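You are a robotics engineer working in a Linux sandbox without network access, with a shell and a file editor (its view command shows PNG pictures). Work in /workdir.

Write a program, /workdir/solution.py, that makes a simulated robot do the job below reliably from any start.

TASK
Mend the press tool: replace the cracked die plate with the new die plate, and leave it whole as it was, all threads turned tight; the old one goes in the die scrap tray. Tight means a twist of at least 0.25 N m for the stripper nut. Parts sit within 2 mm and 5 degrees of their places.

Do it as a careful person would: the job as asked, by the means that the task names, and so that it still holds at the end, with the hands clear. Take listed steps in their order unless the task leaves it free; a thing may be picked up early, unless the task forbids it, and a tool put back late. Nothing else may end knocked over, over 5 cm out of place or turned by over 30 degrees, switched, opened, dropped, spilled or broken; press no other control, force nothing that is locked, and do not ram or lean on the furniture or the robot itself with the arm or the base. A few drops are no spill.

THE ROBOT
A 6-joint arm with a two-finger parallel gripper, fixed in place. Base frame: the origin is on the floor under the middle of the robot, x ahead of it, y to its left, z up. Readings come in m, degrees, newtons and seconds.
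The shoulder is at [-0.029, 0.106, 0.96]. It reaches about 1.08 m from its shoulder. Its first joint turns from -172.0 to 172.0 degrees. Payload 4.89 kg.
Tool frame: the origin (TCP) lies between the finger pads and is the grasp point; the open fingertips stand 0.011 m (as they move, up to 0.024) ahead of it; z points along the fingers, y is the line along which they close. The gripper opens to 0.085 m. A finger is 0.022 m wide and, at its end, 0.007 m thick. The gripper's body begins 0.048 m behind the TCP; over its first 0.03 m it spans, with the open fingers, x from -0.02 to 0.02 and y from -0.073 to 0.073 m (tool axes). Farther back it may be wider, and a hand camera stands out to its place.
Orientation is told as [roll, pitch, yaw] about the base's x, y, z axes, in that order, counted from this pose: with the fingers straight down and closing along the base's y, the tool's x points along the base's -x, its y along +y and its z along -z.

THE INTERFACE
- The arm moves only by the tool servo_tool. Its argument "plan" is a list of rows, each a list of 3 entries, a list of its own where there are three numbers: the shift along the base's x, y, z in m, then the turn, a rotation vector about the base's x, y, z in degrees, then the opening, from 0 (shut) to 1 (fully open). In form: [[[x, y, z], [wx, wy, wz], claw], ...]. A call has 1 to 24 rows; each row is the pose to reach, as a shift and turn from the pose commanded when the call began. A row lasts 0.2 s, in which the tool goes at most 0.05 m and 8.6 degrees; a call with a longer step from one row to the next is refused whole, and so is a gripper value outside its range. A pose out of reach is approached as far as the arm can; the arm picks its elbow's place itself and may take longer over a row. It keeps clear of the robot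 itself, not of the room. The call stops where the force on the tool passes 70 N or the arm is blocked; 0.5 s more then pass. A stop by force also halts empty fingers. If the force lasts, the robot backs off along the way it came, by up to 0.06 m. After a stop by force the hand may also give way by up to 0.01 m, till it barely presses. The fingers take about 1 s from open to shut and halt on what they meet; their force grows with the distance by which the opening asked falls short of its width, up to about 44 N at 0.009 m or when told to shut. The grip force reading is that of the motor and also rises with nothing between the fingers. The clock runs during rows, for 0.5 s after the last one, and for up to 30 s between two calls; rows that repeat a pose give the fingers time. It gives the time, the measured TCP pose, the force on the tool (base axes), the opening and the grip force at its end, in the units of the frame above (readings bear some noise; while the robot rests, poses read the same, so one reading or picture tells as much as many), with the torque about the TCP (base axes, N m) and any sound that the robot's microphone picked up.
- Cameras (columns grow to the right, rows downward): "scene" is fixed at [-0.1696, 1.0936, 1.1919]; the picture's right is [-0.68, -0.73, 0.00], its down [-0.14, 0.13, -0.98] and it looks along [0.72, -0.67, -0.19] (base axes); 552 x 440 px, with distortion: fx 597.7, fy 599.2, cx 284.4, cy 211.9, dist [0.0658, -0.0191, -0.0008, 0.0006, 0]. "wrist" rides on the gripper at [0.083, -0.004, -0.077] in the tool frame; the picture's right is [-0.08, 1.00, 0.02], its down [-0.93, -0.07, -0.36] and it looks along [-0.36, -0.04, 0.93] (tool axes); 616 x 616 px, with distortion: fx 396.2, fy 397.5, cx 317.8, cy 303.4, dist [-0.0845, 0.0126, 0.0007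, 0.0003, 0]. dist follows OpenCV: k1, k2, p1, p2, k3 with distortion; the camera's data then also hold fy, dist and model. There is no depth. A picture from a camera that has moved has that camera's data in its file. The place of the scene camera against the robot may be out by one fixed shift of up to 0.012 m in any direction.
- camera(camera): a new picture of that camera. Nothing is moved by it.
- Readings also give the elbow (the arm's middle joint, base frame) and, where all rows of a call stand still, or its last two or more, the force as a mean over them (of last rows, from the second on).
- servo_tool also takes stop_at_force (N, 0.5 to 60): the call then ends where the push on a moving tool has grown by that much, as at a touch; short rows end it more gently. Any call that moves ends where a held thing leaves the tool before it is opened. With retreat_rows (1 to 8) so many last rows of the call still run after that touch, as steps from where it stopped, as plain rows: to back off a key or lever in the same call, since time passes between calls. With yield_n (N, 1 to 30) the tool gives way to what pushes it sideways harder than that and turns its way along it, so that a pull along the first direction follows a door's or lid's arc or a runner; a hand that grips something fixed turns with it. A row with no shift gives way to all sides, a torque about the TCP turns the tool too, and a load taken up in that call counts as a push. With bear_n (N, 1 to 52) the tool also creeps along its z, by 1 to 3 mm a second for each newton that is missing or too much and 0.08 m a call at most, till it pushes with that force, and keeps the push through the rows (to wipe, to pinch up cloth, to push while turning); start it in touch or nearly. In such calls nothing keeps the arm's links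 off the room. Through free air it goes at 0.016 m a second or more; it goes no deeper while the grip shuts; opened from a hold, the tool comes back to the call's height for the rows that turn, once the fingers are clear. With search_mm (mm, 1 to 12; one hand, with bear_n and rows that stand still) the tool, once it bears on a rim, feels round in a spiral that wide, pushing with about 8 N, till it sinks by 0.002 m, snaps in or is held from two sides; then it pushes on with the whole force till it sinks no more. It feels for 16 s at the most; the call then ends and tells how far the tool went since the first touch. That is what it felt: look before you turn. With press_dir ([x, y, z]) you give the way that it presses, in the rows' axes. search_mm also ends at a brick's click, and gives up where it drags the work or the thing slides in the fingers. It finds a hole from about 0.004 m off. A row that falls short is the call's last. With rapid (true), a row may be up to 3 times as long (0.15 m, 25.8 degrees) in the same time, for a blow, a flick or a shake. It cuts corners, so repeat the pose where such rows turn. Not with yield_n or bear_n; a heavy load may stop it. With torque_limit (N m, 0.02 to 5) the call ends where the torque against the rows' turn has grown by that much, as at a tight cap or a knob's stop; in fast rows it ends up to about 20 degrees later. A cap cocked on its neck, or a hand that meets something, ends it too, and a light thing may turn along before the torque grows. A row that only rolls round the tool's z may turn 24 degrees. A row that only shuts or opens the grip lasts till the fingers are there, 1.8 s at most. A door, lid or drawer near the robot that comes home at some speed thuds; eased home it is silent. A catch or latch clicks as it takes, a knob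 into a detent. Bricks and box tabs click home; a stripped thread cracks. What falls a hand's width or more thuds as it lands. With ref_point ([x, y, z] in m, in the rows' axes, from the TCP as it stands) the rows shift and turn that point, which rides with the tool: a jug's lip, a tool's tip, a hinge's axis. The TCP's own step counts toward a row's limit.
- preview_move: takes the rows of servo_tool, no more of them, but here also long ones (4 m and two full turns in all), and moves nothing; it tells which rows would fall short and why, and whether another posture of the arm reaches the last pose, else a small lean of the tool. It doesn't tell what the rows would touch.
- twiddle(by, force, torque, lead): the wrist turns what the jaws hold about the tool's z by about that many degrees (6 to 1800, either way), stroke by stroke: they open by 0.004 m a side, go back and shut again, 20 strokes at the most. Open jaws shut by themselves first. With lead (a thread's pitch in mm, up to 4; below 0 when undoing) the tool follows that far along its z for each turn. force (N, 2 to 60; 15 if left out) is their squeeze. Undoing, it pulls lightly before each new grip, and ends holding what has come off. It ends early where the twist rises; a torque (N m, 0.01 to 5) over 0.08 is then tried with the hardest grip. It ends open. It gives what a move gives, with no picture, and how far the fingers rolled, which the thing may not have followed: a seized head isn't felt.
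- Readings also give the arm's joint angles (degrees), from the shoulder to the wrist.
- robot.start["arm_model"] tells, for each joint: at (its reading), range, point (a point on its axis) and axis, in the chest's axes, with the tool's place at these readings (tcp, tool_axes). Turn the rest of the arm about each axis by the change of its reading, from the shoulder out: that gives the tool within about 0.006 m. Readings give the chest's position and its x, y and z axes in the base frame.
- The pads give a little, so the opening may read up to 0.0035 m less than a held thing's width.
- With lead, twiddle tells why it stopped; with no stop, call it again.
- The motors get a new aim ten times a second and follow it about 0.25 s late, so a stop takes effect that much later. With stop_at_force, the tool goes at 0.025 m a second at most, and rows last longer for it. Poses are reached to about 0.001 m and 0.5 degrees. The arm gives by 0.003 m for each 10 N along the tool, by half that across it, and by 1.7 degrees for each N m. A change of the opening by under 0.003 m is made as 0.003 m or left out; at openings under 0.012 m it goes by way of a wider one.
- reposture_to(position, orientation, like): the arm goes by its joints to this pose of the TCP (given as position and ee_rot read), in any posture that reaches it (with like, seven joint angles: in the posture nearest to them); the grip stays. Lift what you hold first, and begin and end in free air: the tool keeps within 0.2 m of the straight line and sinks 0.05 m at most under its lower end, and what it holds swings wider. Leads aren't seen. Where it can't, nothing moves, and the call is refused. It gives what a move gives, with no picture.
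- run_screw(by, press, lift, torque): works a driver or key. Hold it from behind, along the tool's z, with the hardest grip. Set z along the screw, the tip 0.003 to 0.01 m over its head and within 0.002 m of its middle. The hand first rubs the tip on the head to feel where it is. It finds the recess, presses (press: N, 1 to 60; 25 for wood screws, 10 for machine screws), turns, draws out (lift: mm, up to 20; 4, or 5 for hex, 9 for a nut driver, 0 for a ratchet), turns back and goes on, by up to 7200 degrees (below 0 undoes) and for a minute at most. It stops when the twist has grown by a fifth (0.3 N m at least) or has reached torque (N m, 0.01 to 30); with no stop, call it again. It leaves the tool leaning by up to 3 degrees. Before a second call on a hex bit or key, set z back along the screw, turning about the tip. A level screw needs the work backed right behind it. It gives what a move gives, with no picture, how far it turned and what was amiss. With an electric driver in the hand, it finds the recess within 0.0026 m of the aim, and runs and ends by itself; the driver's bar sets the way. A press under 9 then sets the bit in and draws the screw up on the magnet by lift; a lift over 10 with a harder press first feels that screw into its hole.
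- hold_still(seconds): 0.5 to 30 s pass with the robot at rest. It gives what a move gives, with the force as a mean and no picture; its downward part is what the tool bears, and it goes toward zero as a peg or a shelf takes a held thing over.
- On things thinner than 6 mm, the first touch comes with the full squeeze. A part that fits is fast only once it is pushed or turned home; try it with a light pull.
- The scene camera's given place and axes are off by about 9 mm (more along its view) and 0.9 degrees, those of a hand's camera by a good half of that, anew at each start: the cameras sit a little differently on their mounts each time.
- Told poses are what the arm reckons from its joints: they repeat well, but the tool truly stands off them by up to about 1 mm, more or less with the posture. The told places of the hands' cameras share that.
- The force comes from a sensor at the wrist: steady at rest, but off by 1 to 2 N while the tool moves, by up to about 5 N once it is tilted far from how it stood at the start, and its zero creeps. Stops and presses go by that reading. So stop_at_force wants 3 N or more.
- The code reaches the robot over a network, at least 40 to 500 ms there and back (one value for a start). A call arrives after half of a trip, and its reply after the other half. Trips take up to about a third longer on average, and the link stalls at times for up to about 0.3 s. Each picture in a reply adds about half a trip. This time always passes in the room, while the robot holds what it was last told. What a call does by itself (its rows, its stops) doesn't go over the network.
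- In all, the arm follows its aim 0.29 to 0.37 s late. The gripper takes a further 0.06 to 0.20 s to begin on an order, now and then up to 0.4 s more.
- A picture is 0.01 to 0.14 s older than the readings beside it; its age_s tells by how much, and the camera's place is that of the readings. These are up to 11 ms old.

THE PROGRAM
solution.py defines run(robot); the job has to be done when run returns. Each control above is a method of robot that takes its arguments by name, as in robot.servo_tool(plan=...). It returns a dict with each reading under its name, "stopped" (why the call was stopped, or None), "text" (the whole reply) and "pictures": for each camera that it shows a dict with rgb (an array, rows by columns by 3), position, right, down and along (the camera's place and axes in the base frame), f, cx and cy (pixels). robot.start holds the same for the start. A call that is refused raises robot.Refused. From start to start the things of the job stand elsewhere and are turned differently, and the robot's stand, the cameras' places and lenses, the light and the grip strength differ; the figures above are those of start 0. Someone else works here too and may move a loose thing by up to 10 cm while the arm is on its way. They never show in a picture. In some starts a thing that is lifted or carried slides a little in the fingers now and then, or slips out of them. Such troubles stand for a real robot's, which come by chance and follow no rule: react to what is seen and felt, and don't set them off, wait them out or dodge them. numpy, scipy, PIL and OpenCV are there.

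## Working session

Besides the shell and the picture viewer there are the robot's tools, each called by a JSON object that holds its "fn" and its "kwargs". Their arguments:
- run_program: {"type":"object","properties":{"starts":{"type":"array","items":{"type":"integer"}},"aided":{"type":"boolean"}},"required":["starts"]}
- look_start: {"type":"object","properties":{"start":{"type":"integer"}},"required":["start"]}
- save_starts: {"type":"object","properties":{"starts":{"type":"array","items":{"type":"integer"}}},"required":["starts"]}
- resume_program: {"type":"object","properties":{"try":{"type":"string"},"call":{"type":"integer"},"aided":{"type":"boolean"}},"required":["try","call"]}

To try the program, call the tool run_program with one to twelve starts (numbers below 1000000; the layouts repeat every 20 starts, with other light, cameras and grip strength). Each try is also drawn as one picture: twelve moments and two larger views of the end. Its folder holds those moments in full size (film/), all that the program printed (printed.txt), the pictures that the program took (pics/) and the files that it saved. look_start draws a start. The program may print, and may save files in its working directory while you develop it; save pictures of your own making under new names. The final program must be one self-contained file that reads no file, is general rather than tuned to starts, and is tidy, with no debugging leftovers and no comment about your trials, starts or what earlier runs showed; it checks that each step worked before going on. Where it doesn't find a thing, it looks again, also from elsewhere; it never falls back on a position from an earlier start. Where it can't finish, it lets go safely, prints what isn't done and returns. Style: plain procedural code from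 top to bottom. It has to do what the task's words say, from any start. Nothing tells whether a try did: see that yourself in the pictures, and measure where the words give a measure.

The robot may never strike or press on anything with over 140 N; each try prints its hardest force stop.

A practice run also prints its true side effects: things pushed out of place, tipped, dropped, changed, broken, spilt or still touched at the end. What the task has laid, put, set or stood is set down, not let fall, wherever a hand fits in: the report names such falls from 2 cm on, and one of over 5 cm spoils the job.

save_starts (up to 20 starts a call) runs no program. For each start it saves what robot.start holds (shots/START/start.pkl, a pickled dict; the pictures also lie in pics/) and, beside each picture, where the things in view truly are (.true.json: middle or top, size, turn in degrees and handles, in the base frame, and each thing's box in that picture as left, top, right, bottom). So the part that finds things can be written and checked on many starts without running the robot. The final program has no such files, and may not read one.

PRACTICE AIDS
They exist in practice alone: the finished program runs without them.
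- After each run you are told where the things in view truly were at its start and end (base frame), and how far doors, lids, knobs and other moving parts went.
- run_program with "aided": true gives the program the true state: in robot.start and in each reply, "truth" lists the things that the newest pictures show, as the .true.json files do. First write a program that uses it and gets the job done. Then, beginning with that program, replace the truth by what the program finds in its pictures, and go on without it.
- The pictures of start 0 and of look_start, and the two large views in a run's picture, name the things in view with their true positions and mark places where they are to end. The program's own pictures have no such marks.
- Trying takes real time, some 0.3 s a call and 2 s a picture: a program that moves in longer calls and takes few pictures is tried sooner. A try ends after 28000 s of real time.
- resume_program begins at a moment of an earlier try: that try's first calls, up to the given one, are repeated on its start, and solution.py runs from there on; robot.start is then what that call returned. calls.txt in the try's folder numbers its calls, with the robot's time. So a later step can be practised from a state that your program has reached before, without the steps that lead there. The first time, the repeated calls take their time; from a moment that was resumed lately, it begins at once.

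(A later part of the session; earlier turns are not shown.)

{"fn": "run_program", "kwargs": {"starts": [1,2,3,4,5,6,7,8,9,10,11,12], "aided": true}}

```text
start 1: the program ran to its end; ended at 89 s after 68 calls; force stops 0; side effects: none; picture: runs/005_start1/film.png
truly, at the start (base frame, m): new die plate middle [0.584, 0.145, 0.746], turned -143.0 degrees; strip guide plate middle [0.694, 0.372, 0.779], turned -92.0 degrees; stripper plate middle [0.694, 0.372, 0.787], turned -92.0 degrees; stop collar middle [0.697, 0.449, 0.788], turned -92.0 degrees; stop collar middle [0.692, 0.295, 0.788], turned -92.0 degrees; punch bolster middle [0.694, 0.372, 0.825], turned -92.0 degrees; stripper nut middle [0.695, 0.403, 0.801], turned -92.0 degrees; stripper nut middle [0.693, 0.342, 0.801], turned -92.0 degrees; cracked die plate middle [0.694, 0.372, 0.768], turned -92.0 degrees; die scrap tray top [0.807, 0.07, 0.744], turned -80.0 degrees; die shoe middle [0.694, 0.372, 0.788], turned -92.0 degrees
truly, at the end (base frame, m): new die plate middle [0.611, 0.209, 0.746], turned -136.0 degrees; strip guide plate middle [0.694, 0.372, 0.779], turned -92.0 degrees; stripper plate middle [0.694, 0.372, 0.787], turned -92.0 degrees; stop collar middle [0.697, 0.449, 0.788], turned -92.0 degrees; stop collar middle [0.692, 0.295, 0.788], turned -92.0 degrees; punch bolster middle [0.694, 0.372, 0.825], turned -92.0 degrees; stripper nut middle [0.695, 0.403, 0.801], turned -92.0 degrees; stripper nut middle [0.693, 0.342, 0.801], turned -92.0 degrees; cracked die plate middle [0.694, 0.372, 0.768], turned -92.0 degrees; die shoe middle [0.694, 0.372, 0.788], turned -92.0 degrees; leaflet middle [0.957, 0.44, 0.883], turned -96.0 degrees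; die scrap tray middle [0.808, 0.07, 0.758], turned -80.0 degrees
grip 0.0452 68.4 0.9838709677419355
    bol_up punch bolster ([0.695, 0.373, 0.865], -92.0, 0) rel [  1.1  -0.6 -11.7] -180 0.0452
    bol_up2 punch bolster ([0.694, 0.373, 0.907], -92.0, 0) rel [  0.9   0.2 -12.2] -180 0.0452
    bol_over punch bolster ([0.807, 0.07, 0.906], -170.0, 0) rel [  0.3  -0.  -12.5] -180 0.0452
    bol_tray punch bolster ([0.808, 0.07, 0.817], -170.0, 0) rel [  0.6  -0.2 -12.3] -180 0.0452
    bol_parked punch bolster ([0.808, 0.07, 0.782], -170.0, 0) rel [   0.5    0.  -136.5] -180 0.0708
    new_up new die plate ([0.584, 0.145, 0.873], -143.0, 1) rel [  0.3  -0.2 -15.2] -180 0.0532
!! t 57.7 p [0.6447, 0.2715, 0.8896] rot [0.2, 0.5, 65.2] F [0.2, -0.4, 0.2] M [0.07, 0.02, 0.01] o 0.008 g 1.0 stop stopped in row 4: the held thing left the tool; the commanded pose is now the measured one {'heard': 'thud', 'stopped in row 4': 'the held thing left the tool; the commanded pose is now the measured one'}
    new_over new die plate ([0.611, 0.209, 0.746], -136.0, 0) rel [ -69.6    3.9 -144.2] -201 0.008
    bol_up3 punch bolster ([0.808, 0.07, 0.908], -170.0, 0) rel [ -0.5   0.  -11.3] -180 0.0452
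    bol_above punch bolster ([0.694, 0.371, 0.856], -92.0, 0) rel [ -0.3   0.1 -11.2] -180 0.0452
    bol_down punch bolster ([0.694, 0.372, 0.825], -92.0, 0) rel [ -0.5   0.4 -11.3] -180 0.0452

start 2: the program ran to its end; ended at 87 s after 68 calls; force stops 0; side effects: none; picture: runs/005_start2/film.png
truly, at the start (base frame, m): new die plate middle [0.67, 0.284, 0.746], turned 89.0 degrees; strip guide plate middle [0.802, 0.381, 0.781], turned -97.0 degrees; stripper plate middle [0.802, 0.381, 0.791], turned -97.0 degrees; stop collar middle [0.812, 0.465, 0.791], turned -97.0 degrees; stop collar middle [0.792, 0.298, 0.791], turned -97.0 degrees; punch bolster middle [0.802, 0.381, 0.832], turned -97.0 degrees; stripper nut middle [0.806, 0.414, 0.806], turned -97.0 degrees; stripper nut middle [0.798, 0.348, 0.806], turned -97.0 degrees; cracked die plate middle [0.802, 0.381, 0.769], turned -97.0 degrees; die scrap tray top [0.88, 0.107, 0.742], turned -59.0 degrees
truly, at the end (base frame, m): new die plate middle [0.67, 0.284, 0.746], turned 89.0 degrees; strip guide plate middle [0.802, 0.381, 0.781], turned -97.0 degrees; stripper plate middle [0.802, 0.381, 0.791], turned -97.0 degrees; stop collar middle [0.812, 0.465, 0.791], turned -97.0 degrees; stop collar middle [0.792, 0.298, 0.791], turned -97.0 degrees; punch bolster middle [0.802, 0.381, 0.832], turned -97.0 degrees; stripper nut middle [0.806, 0.414, 0.806], turned -97.0 degrees; stripper nut middle [0.798, 0.348, 0.806], turned -97.0 degrees; cracked die plate middle [0.802, 0.381, 0.769], turned -97.0 degrees; die scrap tray top [0.88, 0.107, 0.742], turned -59.0 degrees; die shoe middle [0.802, 0.381, 0.791], turned -97.0 degrees; leaflet middle [1.045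, 0.469, 0.868], turned -106.0 degrees; die scrap tray middle [0.88, 0.107, 0.755], turned -59.0 degrees
grip 0.049 35.2 1.0752688172043012
    bol_up punch bolster ([0.801, 0.381, 0.872], -97.0, 0) rel [  0.4   0.9 -11.4] -180 0.049
    bol_up2 punch bolster ([0.801, 0.382, 0.906], -97.0, 1) rel [  0.5   1.  -11.5] -180 0.049
    bol_over punch bolster ([0.88, 0.107, 0.906], -149.0, 0) rel [  0.    0.5 -12. ] -180 0.049
    bol_tray punch bolster ([0.88, 0.108, 0.817], -149.0, 0) rel [ -0.1   0.7 -11.1] -180 0.049
    bol_parked punch bolster ([0.879, 0.107, 0.783], -149.0, 0) rel [  -1.1   -0.4 -135.6] -180 0.0699
    new_up new die plate ([0.669, 0.284, 0.872], 89.0, 0) rel [ -0.2   0.7 -15.7] 0 0.0581
    new_over new die plate ([0.801, 0.381, 0.871], 83.0, 0) rel [ -0.6   0.8 -17.3] 0 0.0581
    new_back new die plate ([0.669, 0.283, 0.872], 89.0, 1) rel [ -0.4   0.7 -15.4] 0 0.0581
    new_parked new die plate ([0.67, 0.284, 0.746], 89.0, 0) rel [  -0.5   -0.3 -171.8] 0 0.0756
    bol_up3 punch bolster ([0.878, 0.108, 0.905], -149.0, 0) rel [ -0.5   0.8 -11.6] -180 0.049
    bol_above punch bolster ([0.801, 0.381, 0.861], -97.0, 1) rel [  0.1   0.5 -11.8] -180 0.049
    bol_down punch bolster ([0.802, 0.381, 0.832], -97.0, 0) rel [  0.    0.4 -11.9] -180 0.049

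start 3: the program ran to its end; ended at 102 s after 68 calls; force stops 0; side effects: none; picture: runs/005_start3/film.png
truly, at the start (base frame, m): new die plate middle [0.677, -0.014, 0.756], turned 81.0 degrees; strip guide plate middle [0.879, 0.129, 0.791], turned -93.0 degrees; stripper plate middle [0.879, 0.129, 0.8], turned -93.0 degrees; stop collar middle [0.882, 0.211, 0.8], turned -93.0 degrees; stop collar middle [0.875, 0.046, 0.8], turned -93.0 degrees; punch bolster middle [0.879, 0.129, 0.841], turned -93.0 degrees; stripper nut middle [0.88, 0.161, 0.815], turned -93.0 degrees; stripper nut middle [0.877, 0.096, 0.815], turned -93.0 degrees; cracked die plate middle [0.879, 0.129, 0.779], turned -93.0 degrees; die scrap tray top [0.696, -0.18, 0.752], turned -174.0 degrees; die scrap tray middle [0.696, -0.18, 0.765], turned -174.0 degrees
truly, at the end (base frame, m): new die plate middle [0.677, -0.014, 0.756], turned 81.0 degrees; strip guide plate middle [0.879, 0.129, 0.791], turned -93.0 degrees; stripper plate middle [0.879, 0.129, 0.8], turned -93.0 degrees; stop collar middle [0.883, 0.211, 0.8], turned -93.0 degrees; stop collar middle [0.875, 0.046, 0.8], turned -93.0 degrees; punch bolster middle [0.879, 0.129, 0.841], turned -93.0 degrees; stripper nut middle [0.88, 0.161, 0.815], turned -93.0 degrees; stripper nut middle [0.877, 0.096, 0.815], turned -93.0 degrees; cracked die plate middle [0.879, 0.129, 0.779], turned -93.0 degrees; die scrap tray top [0.695, -0.18, 0.752], turned -174.0 degrees; die shoe middle [0.879, 0.129, 0.8], turned -93.0 degrees; leaflet middle [1.097, 0.038, 0.872], turned -117.0 degrees; die scrap tray middle [0.695, -0.18, 0.765], turned -174.0 degrees
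grip 0.0487 60.9 1.0591397849462365
    bol_up punch bolster ([0.879, 0.129, 0.881], -93.0, 0) rel [  0.5   0.2 -12. ] -180 0.0487
    bol_up2 punch bolster ([0.879, 0.129, 0.917], -93.0, 0) rel [  0.3   0.2 -11.4] -180 0.0487
    bol_over punch bolster ([0.695, -0.18, 0.918], 97.0, 0) rel [ -0.2  -0.2 -11.6] 181 0.0487
    bol_tray punch bolster ([0.697, -0.179, 0.827], 97.0, 0) rel [ -0.7   0.3 -12.1] 181 0.0487
    bol_parked punch bolster ([0.696, -0.18, 0.793], 97.0, 0) rel [ 6.000e-01  1.000e-01 -1.368e+02] 181 0.0699
    new_up new die plate ([0.677, -0.014, 0.883], 81.0, 0) rel [  0.2   0.2 -16.8] 0 0.0571
    new_over new die plate ([0.879, 0.128, 0.883], 87.0, 0) rel [ -0.4   0.5 -16.2] 0 0.0571
    new_back new die plate ([0.677, -0.014, 0.882], 81.0, 0) rel [ -0.6   0.2 -16.5] 0 0.0571
    new_parked new die plate ([0.677, -0.014, 0.756], 81.0, 0) rel [  -0.2   -0.3 -173.2] 0 0.0748
    bol_up3 punch bolster ([0.696, -0.18, 0.916], 97.0, 0) rel [  0.    0.  -12.9] 181 0.0487
    bol_above punch bolster ([0.879, 0.129, 0.87], -93.0, 0) rel [  0.1   0.  -12.7] -180 0.0487
    bol_down punch bolster ([0.879, 0.129, 0.841], -93.0, 0) rel [  0.1   0.2 -12.3] -180 0.0487

start 4: the program ran to its end; ended at 108 s after 68 calls; force stops 0; side effects: none; picture: runs/005_start4/film.png
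truly, at the start (base frame, m): new die plate middle [0.584, -0.229, 0.744], turned 62.0 degrees; strip guide plate middle [0.77, 0.1, 0.775], turned -85.0 degrees; stripper plate middle [0.77, 0.1, 0.783], turned -85.0 degrees; stop collar middle [0.763, 0.173, 0.783], turned -85.0 degrees; stop collar middle [0.777, 0.027, 0.783], turned -85.0 degrees; punch bolster middle [0.77, 0.1, 0.819], turned -85.0 degrees; stripper nut middle [0.767, 0.129, 0.796], turned -85.0 degrees; stripper nut middle [0.773, 0.071, 0.796], turned -85.0 degrees; cracked die plate middle [0.77, 0.1, 0.764], turned -85.0 degrees; die scrap tray top [0.723, -0.149, 0.741], turned -83.0 degrees
truly, at the end (base frame, m): new die plate middle [0.584, -0.229, 0.744], turned 62.0 degrees; strip guide plate middle [0.77, 0.1, 0.775], turned -85.0 degrees; stripper plate middle [0.77, 0.1, 0.783], turned -85.0 degrees; stop collar middle [0.763, 0.173, 0.783], turned -85.0 degrees; stop collar middle [0.777, 0.027, 0.783], turned -85.0 degrees; punch bolster middle [0.77, 0.1, 0.819], turned -85.0 degrees; stripper nut middle [0.767, 0.129, 0.796], turned -85.0 degrees; stripper nut middle [0.773, 0.071, 0.796], turned -85.0 degrees; cracked die plate middle [0.77, 0.1, 0.764], turned -85.0 degrees; die scrap tray top [0.723, -0.149, 0.741], turned -83.0 degrees; die shoe middle [0.77, 0.1, 0.783], turned -85.0 degrees; die scrap tray middle [0.723, -0.149, 0.754], turned -83.0 degrees; leaflet middle [1.094, 0.013, 0.862], turned -95.0 degrees
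grip 0.0432 64.8 0.9408602150537634
    bol_up punch bolster ([0.77, 0.1, 0.858], -85.0, 0) rel [ -0.3   0.4 -13.1] 0 0.0432
    bol_up2 punch bolster ([0.771, 0.1, 0.905], -85.0, 0) rel [  0.4   0.8 -12.6] 0 0.0432
    bol_over punch bolster ([0.724, -0.149, 0.904], 8.0, 0) rel [  0.8   0.3 -12.1] 1 0.0432
    bol_tray punch bolster ([0.724, -0.148, 0.815], 8.0, 0) rel [  0.8   0.4 -12.4] 1 0.0432
    bol_parked punch bolster ([0.723, -0.149, 0.777], 7.0, 0) rel [  -0.    -1.2 -140. ] 0 0.0704
    new_up new die plate ([0.584, -0.229, 0.871], 62.0, 0) rel [ -0.3  -0.3 -16.1] 0 0.0508
    new_over new die plate ([0.77, 0.1, 0.871], -85.0, 1) rel [ -0.4  -0.2 -16.3] 0 0.0508
    new_back new die plate ([0.584, -0.23, 0.871], 62.0, 0) rel [ -0.7  -0.3 -16.1] 0 0.0508
    new_parked new die plate ([0.584, -0.229, 0.744], 62.0, 0) rel [   1.    -0.4 -172.9] 0 0.0752
    bol_up3 punch bolster ([0.724, -0.149, 0.904], 7.0, 0) rel [  1.1  -0.3 -12.9] 0 0.0432
    bol_above punch bolster ([0.771, 0.1, 0.848], -85.0, 0) rel [ -0.    0.8 -13.3] 0 0.0432
    bol_down punch bolster ([0.77, 0.1, 0.819], -85.0, 0) rel [ -0.1   0.4 -13.1] 0 0.0432

start 5: the program ran to its end; ended at 87 s after 68 calls; force stops 0; side effects: none; picture: runs/005_start5/film.png
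truly, at the start (base frame, m): new die plate middle [0.626, -0.204, 0.745], turned -142.0 degrees; strip guide plate middle [0.718, -0.315, 0.776], turned -164.0 degrees; stripper plate middle [0.718, -0.315, 0.784], turned -164.0 degrees; stop collar middle [0.788, -0.296, 0.784], turned -164.0 degrees; stop collar middle [0.649, -0.335, 0.784], turned -164.0 degrees; punch bolster middle [0.718, -0.315, 0.82], turned -164.0 degrees; stripper nut middle [0.746, -0.307, 0.797], turned -164.0 degrees; stripper nut middle [0.691, -0.323, 0.797], turned -164.0 degrees; cracked die plate middle [0.718, -0.315, 0.766], turned -164.0 degrees; die scrap tray top [0.515, -0.482, 0.743], turned -37.0 degrees; die scrap tray middle [0.515, -0.482, 0.755], turned -37.0 degrees
truly, at the end (base frame, m): new die plate middle [0.625, -0.205, 0.745], turned -142.0 degrees; strip guide plate middle [0.718, -0.315, 0.776], turned -164.0 degrees; stripper plate middle [0.718, -0.315, 0.784], turned -164.0 degrees; stop collar middle [0.788, -0.296, 0.784], turned -164.0 degrees; stop collar middle [0.648, -0.335, 0.784], turned -164.0 degrees; punch bolster middle [0.718, -0.315, 0.82], turned -164.0 degrees; stripper nut middle [0.745, -0.307, 0.797], turned -164.0 degrees; stripper nut middle [0.69, -0.323, 0.797], turned -164.0 degrees; cracked die plate middle [0.718, -0.315, 0.766], turned -164.0 degrees; die scrap tray top [0.515, -0.483, 0.743], turned -37.0 degrees; die shoe middle [0.718, -0.315, 0.784], turned -164.0 degrees; die scrap tray middle [0.515, -0.483, 0.755], turned -37.0 degrees; leaflet middle [0.968, -0.503, 0.871], turned -155.0 degrees
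grip 0.0428 75.2 0.9247311827956989
    bol_up punch bolster ([0.718, -0.315, 0.86], -164.0, 0) rel [  0.5   0.3 -12.3] -180 0.0428
    bol_up2 punch bolster ([0.718, -0.315, 0.906], -164.0, 0) rel [  0.7  -0.1 -12.7] -180 0.0428
    bol_over punch bolster ([0.514, -0.483, 0.906], 52.0, 0) rel [  1.2  -0.6 -12.8] 179 0.0428
    bol_tray punch bolster ([0.514, -0.483, 0.817], 53.0, 0) rel [  1.5  -0.1 -12.1] 180 0.0428
    bol_parked punch bolster ([0.515, -0.483, 0.782], 53.0, 0) rel [   1.3    0.8 -136.9] 180 0.07
    new_up new die plate ([0.625, -0.204, 0.872], -142.0, 0) rel [ -0.8   0.1 -17.2] -180 0.05
    new_over new die plate ([0.718, -0.316, 0.871], -164.0, 0) rel [ -0.6  -0.3 -17.8] -180 0.05
    new_back new die plate ([0.625, -0.204, 0.872], -142.0, 0) rel [ -0.6  -0.  -17.1] -180 0.05
    new_parked new die plate ([0.625, -0.205, 0.745], -142.0, 0) rel [  -1.    -0.5 -174.2] -180 0.0755
    bol_up3 punch bolster ([0.515, -0.482, 0.906], 53.0, 0) rel [ -0.6  -0.3 -13.3] 180 0.0425
    bol_above punch bolster ([0.717, -0.315, 0.849], -164.0, 0) rel [ -1.2  -0.1 -12.6] -180 0.0425
    bol_down punch bolster ([0.718, -0.315, 0.82], -164.0, 0) rel [ -0.4  -0.  -12.6] -180 0.0425

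start 6: the program ran to its end; ended at 86 s after 68 calls; force stops 0; side effects: none; picture: runs/005_start6/film.png
truly, at the start (base frame, m): new die plate middle [0.545, 0.368, 0.753], turned 98.0 degrees; strip guide plate middle [0.646, 0.43, 0.788], turned -75.0 degrees; stripper plate middle [0.646, 0.43, 0.797], turned -75.0 degrees; stop collar middle [0.625, 0.511, 0.797], turned -75.0 degrees; stop collar middle [0.667, 0.35, 0.797], turned -75.0 degrees; punch bolster middle [0.646, 0.43, 0.838], turned -75.0 degrees; stripper nut middle [0.638, 0.462, 0.812], turned -75.0 degrees; stripper nut middle [0.655, 0.398, 0.812], turned -75.0 degrees; cracked die plate middle [0.646, 0.43, 0.776], turned -75.0 degrees; die scrap tray top [0.677, 0.137, 0.749], turned 108.0 degrees
truly, at the end (base frame, m): new die plate middle [0.546, 0.368, 0.753], turned 98.0 degrees; strip guide plate middle [0.646, 0.43, 0.788], turned -75.0 degrees; stripper plate middle [0.646, 0.43, 0.797], turned -75.0 degrees; stop collar middle [0.625, 0.511, 0.797], turned -75.0 degrees; stop collar middle [0.667, 0.35, 0.797], turned -75.0 degrees; punch bolster middle [0.646, 0.43, 0.838], turned -75.0 degrees; stripper nut middle [0.638, 0.462, 0.812], turned -75.0 degrees; stripper nut middle [0.655, 0.398, 0.812], turned -75.0 degrees; cracked die plate middle [0.646, 0.43, 0.776], turned -75.0 degrees; die scrap tray top [0.677, 0.137, 0.749], turned 108.0 degrees; die shoe middle [0.646, 0.43, 0.797], turned -75.0 degrees; leaflet middle [0.97, 0.455, 0.869], turned -88.0 degrees; die scrap tray middle [0.677, 0.137, 0.763], turned 108.0 degrees
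grip 0.0492 54.8 1.0698924731182797
    bol_up punch bolster ([0.646, 0.43, 0.877], -75.0, 0) rel [ -0.3  -0.  -11.5] -180 0.0492
    bol_up2 punch bolster ([0.645, 0.43, 0.914], -75.0, 0) rel [  0.    0.5 -10.9] -180 0.0492
    bol_over punch bolster ([0.677, 0.136, 0.914], -162.0, 0) rel [ -0.4   0.  -11.6] -180 0.0488
    bol_tray punch bolster ([0.676, 0.138, 0.823], -162.0, 0) rel [ -0.6   0.5 -11.9] -180 0.0488
    bol_parked punch bolster ([0.677, 0.138, 0.79], -162.0, 0) rel [   0.3    0.9 -135.5] -180 0.0703
    new_up new die plate ([0.544, 0.367, 0.878], 98.0, 0) rel [ -0.7   0.3 -16.4] 0 0.0578
    new_over new die plate ([0.647, 0.43, 0.877], 104.0, 0) rel [ -0.9   0.1 -17.6] -1 0.0578
    new_back new die plate ([0.544, 0.367, 0.879], 98.0, 0) rel [ -0.3   0.4 -16.8] 0 0.0578
    new_parked new die plate ([0.546, 0.368, 0.753], 98.0, 0) rel [-1.000e-01 -2.100e+00 -1.726e+02] 0 0.0752
    bol_up3 punch bolster ([0.677, 0.138, 0.913], -162.0, 0) rel [ -0.2   0.1 -12. ] -180 0.0488
    bol_above punch bolster ([0.645, 0.431, 0.867], -75.0, 0) rel [  0.2   0.3 -12.2] -180 0.0488
    bol_down punch bolster ([0.646, 0.43, 0.838], -75.0, 0) rel [ -0.7   0.3 -11.6] -180 0.0488

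start 7: the program ran to its end; ended at 99 s after 68 calls; force stops 0; side effects: none; picture: runs/005_start7/film.png
truly, at the start (base frame, m): new die plate middle [0.608, -0.255, 0.741], turned -78.0 degrees; strip guide plate middle [0.787, 0.109, 0.776], turned -102.0 degrees; stripper plate middle [0.787, 0.109, 0.785], turned -102.0 degrees; stop collar middle [0.804, 0.189, 0.785], turned -102.0 degrees; stop collar middle [0.77, 0.03, 0.785], turned -102.0 degrees; punch bolster middle [0.787, 0.109, 0.825], turned -102.0 degrees; stripper nut middle [0.794, 0.141, 0.799], turned -102.0 degrees; stripper nut middle [0.78, 0.078, 0.799], turned -102.0 degrees; cracked die plate middle [0.787, 0.109, 0.764], turned -102.0 degrees; die scrap tray top [0.835, -0.193, 0.738], turned -65.0 degrees
truly, at the end (base frame, m): 
grip 0.0481 92.4 1.043010752688172
    bol_up punch bolster ([0.787, 0.11, 0.865], -102.0, 0) rel [  0.3  -0.2 -11.8] -180 0.0481
    bol_up2 punch bolster ([0.787, 0.109, 0.902], -102.0, 0) rel [  0.3   0.4 -12. ] -180 0.0481
    bol_over punch bolster ([0.835, -0.193, 0.902], -155.0, 0) rel [  0.1  -0.7 -12.2] -180 0.0481
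    bol_tray punch bolster ([0.835, -0.194, 0.812], -155.0, 0) rel [ -0.3  -0.7 -12.4] -180 0.0481
    bol_parked punch bolster ([0.836, -0.194, 0.778], -155.0, 0) rel [   0.3   -2.  -136.2] -180 0.0703
    new_up new die plate ([0.608, -0.255, 0.867], -78.0, 0) rel [  0.5   0.1 -16.4] 0 0.0562
    new_over new die plate ([0.787, 0.109, 0.863], 78.0, 0) rel [ -0.5   0.4 -21.3] 0 0.0562
!! t 69.0 p [0.6391, -0.1922, 0.8843] rot [0.2, 0.0, -50.6] F [-0.4, 0.2, -0.2] M [-0.02, -0.05, -0.02] o 0.0152 g 1.2 stop stopped in row 17: the held thing left the tool; the commanded pose is now the measured one {'heard': 'thud', 'stopped in row 17': 'the held thing left the tool; the commanded pose is now the measured one'}
    new_back punch bolster ([0.841, -0.195, 0.778], -157.0, 0) rel [ 130.3  153.9 -106.8] -106 0.0152
    new_back new die plate ([0.69, -0.137, 0.742], -31.0, 179) rel [ -10.3   73.9 -142.6] 20 0.0152
    new_back die scrap tray ([0.844, -0.195, 0.753], -68.0, 0) rel [ 132.2  156.1 -131.8] -17 0.0152

start 8: the program ran to its end; ended at 92 s after 68 calls; force stops 0; side effects: none; picture: runs/005_start8/film.png
truly, at the start (base frame, m): new die plate middle [0.574, 0.295, 0.745], turned -92.0 degrees; strip guide plate middle [0.67, 0.455, 0.776], turned -103.0 degrees; stripper plate middle [0.67, 0.455, 0.785], turned -103.0 degrees; stop collar middle [0.687, 0.527, 0.785], turned -103.0 degrees; stop collar middle [0.654, 0.382, 0.785], turned -103.0 degrees; punch bolster middle [0.67, 0.455, 0.821], turned -103.0 degrees; stripper nut middle [0.677, 0.483, 0.798], turned -103.0 degrees; stripper nut middle [0.664, 0.426, 0.798], turned -103.0 degrees; cracked die plate middle [0.67, 0.455, 0.766], turned -103.0 degrees; die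 scrap tray top [0.603, 0.053, 0.743], turned 74.0 degrees; die scrap tray middle [0.603, 0.053, 0.757], turned 74.0 degrees
truly, at the end (base frame, m): new die plate middle [0.574, 0.294, 0.745], turned -92.0 degrees; strip guide plate middle [0.67, 0.455, 0.776], turned -103.0 degrees; stripper plate middle [0.67, 0.455, 0.785], turned -103.0 degrees; stop collar middle [0.687, 0.527, 0.785], turned -103.0 degrees; stop collar middle [0.654, 0.382, 0.785], turned -103.0 degrees; punch bolster middle [0.67, 0.454, 0.821], turned -103.0 degrees; stripper nut middle [0.677, 0.483, 0.798], turned -103.0 degrees; stripper nut middle [0.664, 0.426, 0.798], turned -103.0 degrees; cracked die plate middle [0.67, 0.455, 0.766], turned -103.0 degrees; die shoe middle [0.67, 0.455, 0.785], turned -103.0 degrees; leaflet middle [0.96, 0.516, 0.88], turned -80.0 degrees; die scrap tray middle [0.603, 0.053, 0.757], turned 74.0 degrees
grip 0.0435 64.0 0.9516129032258064
    bol_up punch bolster ([0.67, 0.455, 0.861], -103.0, 0) rel [ -0.3  -0.3 -12. ] -180 0.0435
    bol_up2 punch bolster ([0.67, 0.454, 0.906], -103.0, 0) rel [  0.   -0.1 -12.3] -180 0.0435
    bol_over punch bolster ([0.603, 0.053, 0.905], 164.0, 0) rel [ -0.    0.  -12.7] 180 0.0435
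    bol_tray punch bolster ([0.603, 0.053, 0.816], 164.0, 0) rel [  0.4  -0.6 -12. ] 180 0.0435
    bol_parked punch bolster ([0.604, 0.053, 0.78], 164.0, 0) rel [ 1.100e+00 -1.000e-01 -1.388e+02] 180 0.0699
    new_up new die plate ([0.575, 0.294, 0.872], -92.0, 0) rel [ -0.7  -0.7 -16.2] -180 0.0513
    new_over new die plate ([0.67, 0.455, 0.872], -103.0, 0) rel [ -0.8  -0.9 -15.7] -180 0.0513
    new_back new die plate ([0.574, 0.293, 0.872], -92.0, 0) rel [ -1.1   0.5 -15.5] -180 0.0513
    new_parked new die plate ([0.574, 0.294, 0.745], -92.0, 0) rel [  -1.    -0.2 -173.1] -180 0.0747
    bol_up3 punch bolster ([0.603, 0.052, 0.906], 164.0, 0) rel [  0.1  -0.8 -12.2] 180 0.0435
    bol_above punch bolster ([0.67, 0.454, 0.852], -103.0, 0) rel [ -0.6  -0.6 -11.5] -180 0.0435
    bol_down punch bolster ([0.67, 0.454, 0.821], -103.0, 0) rel [ -1.3   0.  -12.2] -180 0.0435

start 9: the program ran to its end; ended at 101 s after 68 calls; force stops 0; side effects: none; picture: runs/005_start9/film.png
truly, at the start (base frame, m): new die plate middle [0.448, 0.388, 0.741], turned 137.0 degrees; strip guide plate middle [0.54, 0.57, 0.774], turned -70.0 degrees; stripper plate middle [0.54, 0.57, 0.784], turned -70.0 degrees; stop collar middle [0.513, 0.645, 0.784], turned -70.0 degrees; stop collar middle [0.567, 0.495, 0.784], turned -70.0 degrees; punch bolster middle [0.54, 0.57, 0.823], turned -70.0 degrees; stripper nut middle [0.529, 0.6, 0.798], turned -70.0 degrees; stripper nut middle [0.551, 0.54, 0.798], turned -70.0 degrees; cracked die plate middle [0.54, 0.57, 0.763], turned -70.0 degrees; die scrap tray top [0.637, 0.317, 0.737], turned -62.0 degrees
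truly, at the end (base frame, m): new die plate middle [0.448, 0.388, 0.741], turned 137.0 degrees; strip guide plate middle [0.54, 0.57, 0.774], turned -70.0 degrees; stripper plate middle [0.54, 0.57, 0.784], turned -70.0 degrees; stop collar middle [0.513, 0.645, 0.784], turned -70.0 degrees; stop collar middle [0.567, 0.495, 0.784], turned -70.0 degrees; punch bolster middle [0.54, 0.57, 0.823], turned -70.0 degrees; stripper nut middle [0.529, 0.6, 0.798], turned -70.0 degrees; stripper nut middle [0.551, 0.54, 0.798], turned -70.0 degrees; cracked die plate middle [0.54, 0.57, 0.763], turned -70.0 degrees; die scrap tray top [0.638, 0.318, 0.737], turned -62.0 degrees; die shoe middle [0.54, 0.57, 0.784], turned -70.0 degrees; leaflet middle [0.719, 0.678, 0.864], turned -83.0 degrees; die scrap tray middle [0.638, 0.318, 0.751], turned -62.0 degrees
grip 0.0473 91.4 1.0268817204301075
    bol_up punch bolster ([0.539, 0.57, 0.862], -71.0, 1) rel [  0.7   0.4 -12.6] -181 0.0473
    bol_up2 punch bolster ([0.54, 0.571, 0.901], -70.0, 1) rel [  0.9  -0.1 -12. ] -180 0.0473
    bol_over punch bolster ([0.637, 0.317, 0.9], -152.0, 0) rel [  0.6   0.2 -12.5] -180 0.0473
    bol_tray punch bolster ([0.638, 0.317, 0.811], -152.0, 1) rel [  0.1  -0.5 -12. ] -180 0.0473
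    bol_parked punch bolster ([0.637, 0.317, 0.776], -152.0, 0) rel [  -0.     0.3 -137.2] -180 0.0703
    new_up new die plate ([0.448, 0.388, 0.867], 137.0, 0) rel [  0.3   0.3 -15.8] 180 0.0556
    new_over new die plate ([0.541, 0.57, 0.867], -70.0, 0) rel [ -0.2  -0.3 -16. ] -180 0.0556
    new_back new die plate ([0.447, 0.387, 0.867], 138.0, 0) rel [  0.1  -0.8 -15.9] 181 0.0556
    new_parked new die plate ([0.448, 0.388, 0.741], 137.0, 0) rel [   0.6    0.4 -172.7] 180 0.0748
    bol_up3 punch bolster ([0.638, 0.317, 0.902], -152.0, 1) rel [  1.2  -0.2 -11.3] -180 0.0473
    bol_above punch bolster ([0.539, 0.571, 0.853], -70.0, 0) rel [  1.6   0.5 -11. ] -180 0.0473
    bol_down punch bolster ([0.54, 0.57, 0.823], -70.0, 0) rel [  0.7   0.2 -10.5] -180 0.0473

start 10: the program ran to its end; ended at 100 s after 68 calls; force stops 0; side effects: none; picture: runs/005_start10/film.png
truly, at the start (base frame, m): new die plate middle [0.677, 0.037, 0.755], turned -65.0 degrees; strip guide plate middle [0.792, 0.258, 0.786], turned -112.0 degrees; stripper plate middle [0.792, 0.258, 0.794], turned -112.0 degrees; stop collar middle [0.819, 0.326, 0.794], turned -112.0 degrees; stop collar middle [0.766, 0.19, 0.794], turned -112.0 degrees; punch bolster middle [0.792, 0.258, 0.83], turned -112.0 degrees; stripper nut middle [0.803, 0.285, 0.807], turned -112.0 degrees; stripper nut middle [0.782, 0.231, 0.807], turned -112.0 degrees; cracked die plate middle [0.792, 0.258, 0.776], turned -112.0 degrees; die scrap tray top [0.841, -0.078, 0.752], turned -117.0 degrees
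truly, at the end (base frame, m): new die plate middle [0.676, 0.037, 0.755], turned -65.0 degrees; strip guide plate middle [0.792, 0.258, 0.786], turned -112.0 degrees; stripper plate middle [0.792, 0.258, 0.794], turned -112.0 degrees; stop collar middle [0.819, 0.326, 0.794], turned -112.0 degrees; stop collar middle [0.766, 0.19, 0.794], turned -112.0 degrees; punch bolster middle [0.792, 0.258, 0.83], turned -112.0 degrees; stripper nut middle [0.803, 0.285, 0.807], turned -112.0 degrees; stripper nut middle [0.782, 0.231, 0.807], turned -112.0 degrees; cracked die plate middle [0.792, 0.258, 0.776], turned -112.0 degrees; die shoe middle [0.792, 0.258, 0.794], turned -112.0 degrees; leaflet middle [1.049, 0.292, 0.882], turned -91.0 degrees; die scrap tray middle [0.842, -0.078, 0.765], turned -117.0 degrees
grip 0.0433 45.3 0.9354838709677419
    bol_up punch bolster ([0.792, 0.258, 0.87], -112.0, 0) rel [ -0.5   0.1 -12.9] -180 0.0433
    bol_up2 punch bolster ([0.791, 0.258, 0.916], -112.0, 1) rel [ -0.    0.6 -13.4] -180 0.0433
    bol_over punch bolster ([0.841, -0.078, 0.915], 153.0, 0) rel [  0.3  -0.2 -14. ] 180 0.0429
    bol_tray punch bolster ([0.841, -0.078, 0.825], 153.0, 0) rel [ -0.5  -0.3 -13.6] 180 0.0429
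    bol_parked punch bolster ([0.841, -0.078, 0.792], 153.0, 0) rel [-1.000e-01  2.000e-01 -1.369e+02] 180 0.0706
    new_up new die plate ([0.677, 0.038, 0.881], -66.0, 1) rel [ -1.1  -0.  -17.7] -1 0.0503
    new_over new die plate ([0.792, 0.258, 0.881], 68.0, 0) rel [ -0.2  -0.2 -18.1] 0 0.0503
    new_back new die plate ([0.677, 0.037, 0.881], -65.0, 0) rel [ -0.7   0.3 -17.8] 0 0.0503
    new_parked new die plate ([0.676, 0.037, 0.755], -65.0, 0) rel [  -0.8   -1.2 -174.1] 0 0.0753
    bol_up3 punch bolster ([0.842, -0.078, 0.916], 153.0, 1) rel [  0.8   0.3 -12. ] 180 0.0429
    bol_above punch bolster ([0.792, 0.259, 0.86], -112.0, 1) rel [  0.5   0.5 -12.5] -180 0.0429
    bol_down punch bolster ([0.792, 0.258, 0.83], -112.0, 0) rel [  0.8   0.5 -12.7] -180 0.0429

start 11: the program ran to its end; ended at 94 s after 68 calls; force stops 0; side effects: none; picture: runs/005_start11/film.png
truly, at the start (base frame, m): new die plate middle [0.523, 0.167, 0.745], turned 155.0 degrees; strip guide plate middle [0.576, 0.557, 0.779], turned -82.0 degrees; stripper plate middle [0.576, 0.557, 0.788], turned -82.0 degrees; stop collar middle [0.565, 0.636, 0.788], turned -82.0 degrees; stop collar middle [0.587, 0.479, 0.788], turned -82.0 degrees; punch bolster middle [0.576, 0.557, 0.826], turned -82.0 degrees; stripper nut middle [0.571, 0.588, 0.802], turned -82.0 degrees; stripper nut middle [0.58, 0.526, 0.802], turned -82.0 degrees; cracked die plate middle [0.576, 0.557, 0.768], turned -82.0 degrees; die scrap tray top [0.699, 0.338, 0.742], turned -66.0 degrees
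truly, at the end (base frame, m): new die plate middle [0.523, 0.168, 0.745], turned 155.0 degrees; strip guide plate middle [0.576, 0.557, 0.779], turned -82.0 degrees; stripper plate middle [0.576, 0.557, 0.788], turned -82.0 degrees; stop collar middle [0.565, 0.636, 0.788], turned -82.0 degrees; stop collar middle [0.587, 0.479, 0.788], turned -82.0 degrees; punch bolster middle [0.576, 0.557, 0.826], turned -82.0 degrees; stripper nut middle [0.571, 0.588, 0.802], turned -82.0 degrees; stripper nut middle [0.58, 0.526, 0.802], turned -82.0 degrees; cracked die plate middle [0.576, 0.557, 0.768], turned -82.0 degrees; die scrap tray top [0.699, 0.338, 0.742], turned -66.0 degrees; die shoe middle [0.576, 0.557, 0.788], turned -82.0 degrees; die scrap tray middle [0.699, 0.338, 0.756], turned -66.0 degrees; leaflet middle [0.921, 0.58, 0.863], turned -84.0 degrees
grip 0.0469 91.4 1.0161290322580645
    bol_up punch bolster ([0.575, 0.557, 0.866], -82.0, 0) rel [  0.1   0.8 -11.9] -180 0.0469
    bol_up2 punch bolster ([0.575, 0.557, 0.905], -82.0, 1) rel [  0.2   1.  -12.6] -180 0.0469
    bol_over punch bolster ([0.698, 0.338, 0.906], -156.0, 0) rel [ -1.4   1.3 -12. ] -180 0.0469
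    bol_tray punch bolster ([0.697, 0.339, 0.816], -156.0, 0) rel [ -1.2   1.1 -12.8] -180 0.0469
    bol_parked punch bolster ([0.697, 0.339, 0.781], -156.0, 0) rel [  -0.7    1.6 -136.7] -180 0.07
    new_up new die plate ([0.523, 0.168, 0.872], 155.0, 1) rel [  0.3   0.2 -16. ] 180 0.0548
    new_over new die plate ([0.575, 0.558, 0.872], -82.0, 1) rel [  1.5   0.2 -15.4] -180 0.0548
    new_back new die plate ([0.523, 0.167, 0.867], 155.0, 1) rel [ -0.5   0.2 -21.6] 180 0.0548
    new_parked new die plate ([0.523, 0.168, 0.745], 155.0, 0) rel [  -1.     1.8 -173.1] 180 0.0756
    bol_up3 punch bolster ([0.697, 0.34, 0.906], -156.0, 0) rel [  0.7   0.8 -11.8] -180 0.0469
    bol_above punch bolster ([0.575, 0.558, 0.857], -81.0, 0) rel [  1.2   0.7 -11.7] -179 0.0469
    bol_down punch bolster ([0.575, 0.557, 0.845], -82.0, 0) rel [  1.4   1.5 -12.1] -180 0.0469
    end punch bolster ([0.576, 0.557, 0.826], -82.0, 0) rel [  0.5  -0.  -91.6] -180 0.07

start 12: the program ran to its end; ended at 85 s after 68 calls; force stops 0; side effects: none; picture: runs/005_start12/film.png
truly, at the start (base frame, m): new die plate middle [0.569, 0.249, 0.743], turned -147.0 degrees; strip guide plate middle [0.753, 0.285, 0.776], turned -93.0 degrees; stripper plate middle [0.753, 0.285, 0.784], turned -93.0 degrees; stop collar middle [0.756, 0.361, 0.784], turned -93.0 degrees; stop collar middle [0.75, 0.209, 0.784], turned -93.0 degrees; punch bolster middle [0.753, 0.285, 0.821], turned -93.0 degrees; stripper nut middle [0.754, 0.315, 0.798], turned -92.0 degrees; stripper nut middle [0.752, 0.255, 0.798], turned -92.0 degrees; cracked die plate middle [0.753, 0.285, 0.765], turned -93.0 degrees; die scrap tray top [0.699, 0.044, 0.741], turned -115.0 degrees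; die scrap tray middle [0.699, 0.044, 0.755], turned -115.0 degrees
truly, at the end (base frame, m): new die plate middle [0.569, 0.249, 0.743], turned -147.0 degrees; strip guide plate middle [0.753, 0.285, 0.776], turned -93.0 degrees; stripper plate middle [0.753, 0.285, 0.784], turned -93.0 degrees; stop collar middle [0.756, 0.361, 0.784], turned -93.0 degrees; stop collar middle [0.75, 0.209, 0.784], turned -92.0 degrees; punch bolster middle [0.753, 0.285, 0.821], turned -93.0 degrees; stripper nut middle [0.754, 0.315, 0.798], turned -93.0 degrees; stripper nut middle [0.752, 0.255, 0.798], turned -93.0 degrees; cracked die plate middle [0.753, 0.285, 0.765], turned -93.0 degrees; die scrap tray top [0.7, 0.044, 0.741], turned -115.0 degrees; die shoe middle [0.753, 0.285, 0.784], turned -93.0 degrees; die scrap tray middle [0.7, 0.044, 0.755], turned -115.0 degrees; leaflet middle [1.062, 0.315, 0.872], turned -96.0 degrees
grip 0.0447 64.2 0.9731182795698925
    bol_up punch bolster ([0.753, 0.285, 0.861], -92.0, 1) rel [  0.4  -0.  -12.6] -179 0.0447
    bol_up2 punch bolster ([0.753, 0.285, 0.905], -93.0, 0) rel [ -0.1   0.1 -12.5] -180 0.0447
    bol_over punch bolster ([0.699, 0.044, 0.905], 156.0, 0) rel [  0.3  -0.2 -11.8] 181 0.0447
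    bol_tray punch bolster ([0.699, 0.044, 0.814], 155.0, 0) rel [  0.2  -0.2 -12.5] 180 0.0447
    bol_parked punch bolster ([0.7, 0.044, 0.785], 155.0, 0) rel [   1.3    0.6 -132. ] 180 0.0705
    new_up new die plate ([0.568, 0.249, 0.87], -147.0, 1) rel [ -0.2   0.5 -17.1] -180 0.0525
    new_over new die plate ([0.753, 0.285, 0.869], -93.0, 1) rel [ -0.2   0.3 -17.3] -180 0.0525
    new_back new die plate ([0.569, 0.249, 0.87], -147.0, 1) rel [ -0.   -0.6 -17.3] -180 0.0525
    new_parked new die plate ([0.569, 0.249, 0.743], -147.0, 0) rel [   0.7   -0.7 -174.2] -180 0.0753
    bol_up3 punch bolster ([0.7, 0.044, 0.905], 155.0, 0) rel [  0.   0. -12.] 180 0.0447
    bol_above punch bolster ([0.753, 0.285, 0.851], -93.0, 0) rel [ -0.4  -0.1 -12.3] -180 0.0447
    bol_down punch bolster ([0.753, 0.285, 0.821], -93.0, 0) rel [ -0.    0.2 -12.6] -180 0.0447
```

```bash
cd /workdir
python3 -c "
import pickle,numpy as np
from scipy.spatial.transform import Rotation as Rot
np.set_printoptions(precision=3,suppress=True)
for i in range(20):
    d=pickle.load(open(f'shots/{i}/start.pkl','rb')); c=d['pictures']['wrist']
    R=Rot.from_euler('xyz',d['ee_rot'],degrees=True).as_matrix()
    print(i,R.T@(c['position']-d['position']),R.T@c['along'],R.T@c['right'],c['f'],c['cx'],c['cy'],c['dist'][0])
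"
cat > dev/mp.py <<'EOF'
import sys, numpy as np, pickle
from PIL import Image, ImageDraw
cols=int(sys.argv[1]); sc=float(sys.argv[2]); fs=sys.argv[3:]
ims=[]
for f in fs:
    crop=None
    if '@' in f: f,c=f.split('@'); crop=tuple(map(int,c.split(',')))
    if f.endswith('pkl'):
        d=pickle.load(open(f,'rb')); im=Image.fromarray((d['pic'] if 'pic' in d else d)['rgb'])
    else: im=Image.open(f).convert('RGB')
    if crop: im=im.crop(crop)
    im=im.resize((int(im.width*sc),int(im.height*sc)),Image.LANCZOS)
    ImageDraw.Draw(im).text((3,3),'/'.join(f.split('/')[-2:]),fill=(0,255,255))
    ims.append(im)
w=max(i.width for i in ims);h=max(i.height for i in ims)
rows=(len(ims)+cols-1)//cols
M=Image.new('RGB',(w*cols,h*rows))
for k,i in enumerate(ims): M.paste(i,((k%cols)*w,(k//cols)*h))
M.save('dev/m.png')
EOF
python3 dev/mp.py 5 0.6 runs/005_start{1,5,9}/my_0{1,2,3,4,5}*.pkl
```

```text
0 [-0.083 -0.004  0.077] [ 0.355 -0.045 -0.934] [ 0.077  0.997 -0.019] 396.2 317.8 303.4 -0.0845
1 [-0.078 -0.     0.076] [ 0.503  0.014 -0.864] [0.022 0.999 0.029] 434.4 315.1 309.7 -0.1106
2 [-0.075 -0.002  0.075] [ 0.465 -0.049 -0.884] [-0.033  0.997 -0.073] 388.9 303.4 311.4 -0.1038
3 [-0.085 -0.     0.081] [ 0.413  0.053 -0.909] [-0.017  0.999  0.051] 390.8 297.5 299.5 -0.0719
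4 [-0.084  0.001  0.08 ] [ 0.472  0.023 -0.881] [0.002 1.    0.027] 445.8 312.3 317.1 -0.1315
5 [-0.079 -0.003  0.081] [ 0.373  0.062 -0.926] [-0.092  0.995  0.03 ] 365.8 315.9 314.2 -0.0977
6 [-0.082 -0.006  0.073] [ 0.392 -0.046 -0.919] [ 0.01   0.999 -0.046] 430.9 323.3 296.0 -0.0866
7 [-0.077  0.004  0.08 ] [ 0.402  0.043 -0.914] [0.065 0.995 0.076] 392.6 311.5 318.1 -0.0871
8 [-0.079  0.002  0.079] [ 0.419  0.01  -0.908] [-0.064  0.998 -0.018] 382.5 314.7 320.7 -0.0977
9 [-0.079 -0.001  0.078] [ 0.414  0.037 -0.91 ] [-0.003  0.999  0.039] 475.0 297.9 308.5 -0.1414
10 [-0.084 -0.002  0.075] [ 0.358  0.023 -0.933] [-0.048  0.999  0.006] 382.9 319.9 308.1 -0.1077
11 [-0.079  0.001  0.077] [ 0.429  0.02  -0.903] [-0.035  0.999  0.006] 407.9 314.6 297.3 -0.1027
12 [-0.077  0.001  0.075] [ 0.379  0.024 -0.925] [-0.081  0.997 -0.007] 364.8 314.4 308.0 -0.1412
13 [-0.081  0.005  0.078] [ 0.504 -0.059 -0.862] [-0.06   0.993 -0.103] 436.6 315.0 314.3 -0.1307
14 [-0.077  0.006  0.076] [ 0.464  0.036 -0.885] [0.069 0.995 0.077] 359.1 309.6 308.8 -0.091
15 [-0.08  -0.005  0.074] [ 0.496  0.011 -0.868] [-0.01   1.     0.007] 391.5 307.3 309.9 -0.1029
16 [-0.081 -0.005  0.078] [ 0.368 -0.014 -0.93 ] [-0.048  0.998 -0.035] 357.8 315.6 307.6 -0.1015
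17 [-0.074  0.003  0.076] [ 0.495  0.028 -0.869] [-0.051  0.999  0.003] 460.7 292.6 306.2 -0.1069
18 [-0.078 -0.001  0.075] [ 0.451 -0.054 -0.891] [ 0.009  0.998 -0.056] 406.8 299.1 304.3 -0.0667
19 [-0.084 -0.003  0.076] [ 0.393 -0.06  -0.917] [ 0.012  0.998 -0.06 ] 407.1 295.2 315.0 -0.0656
```

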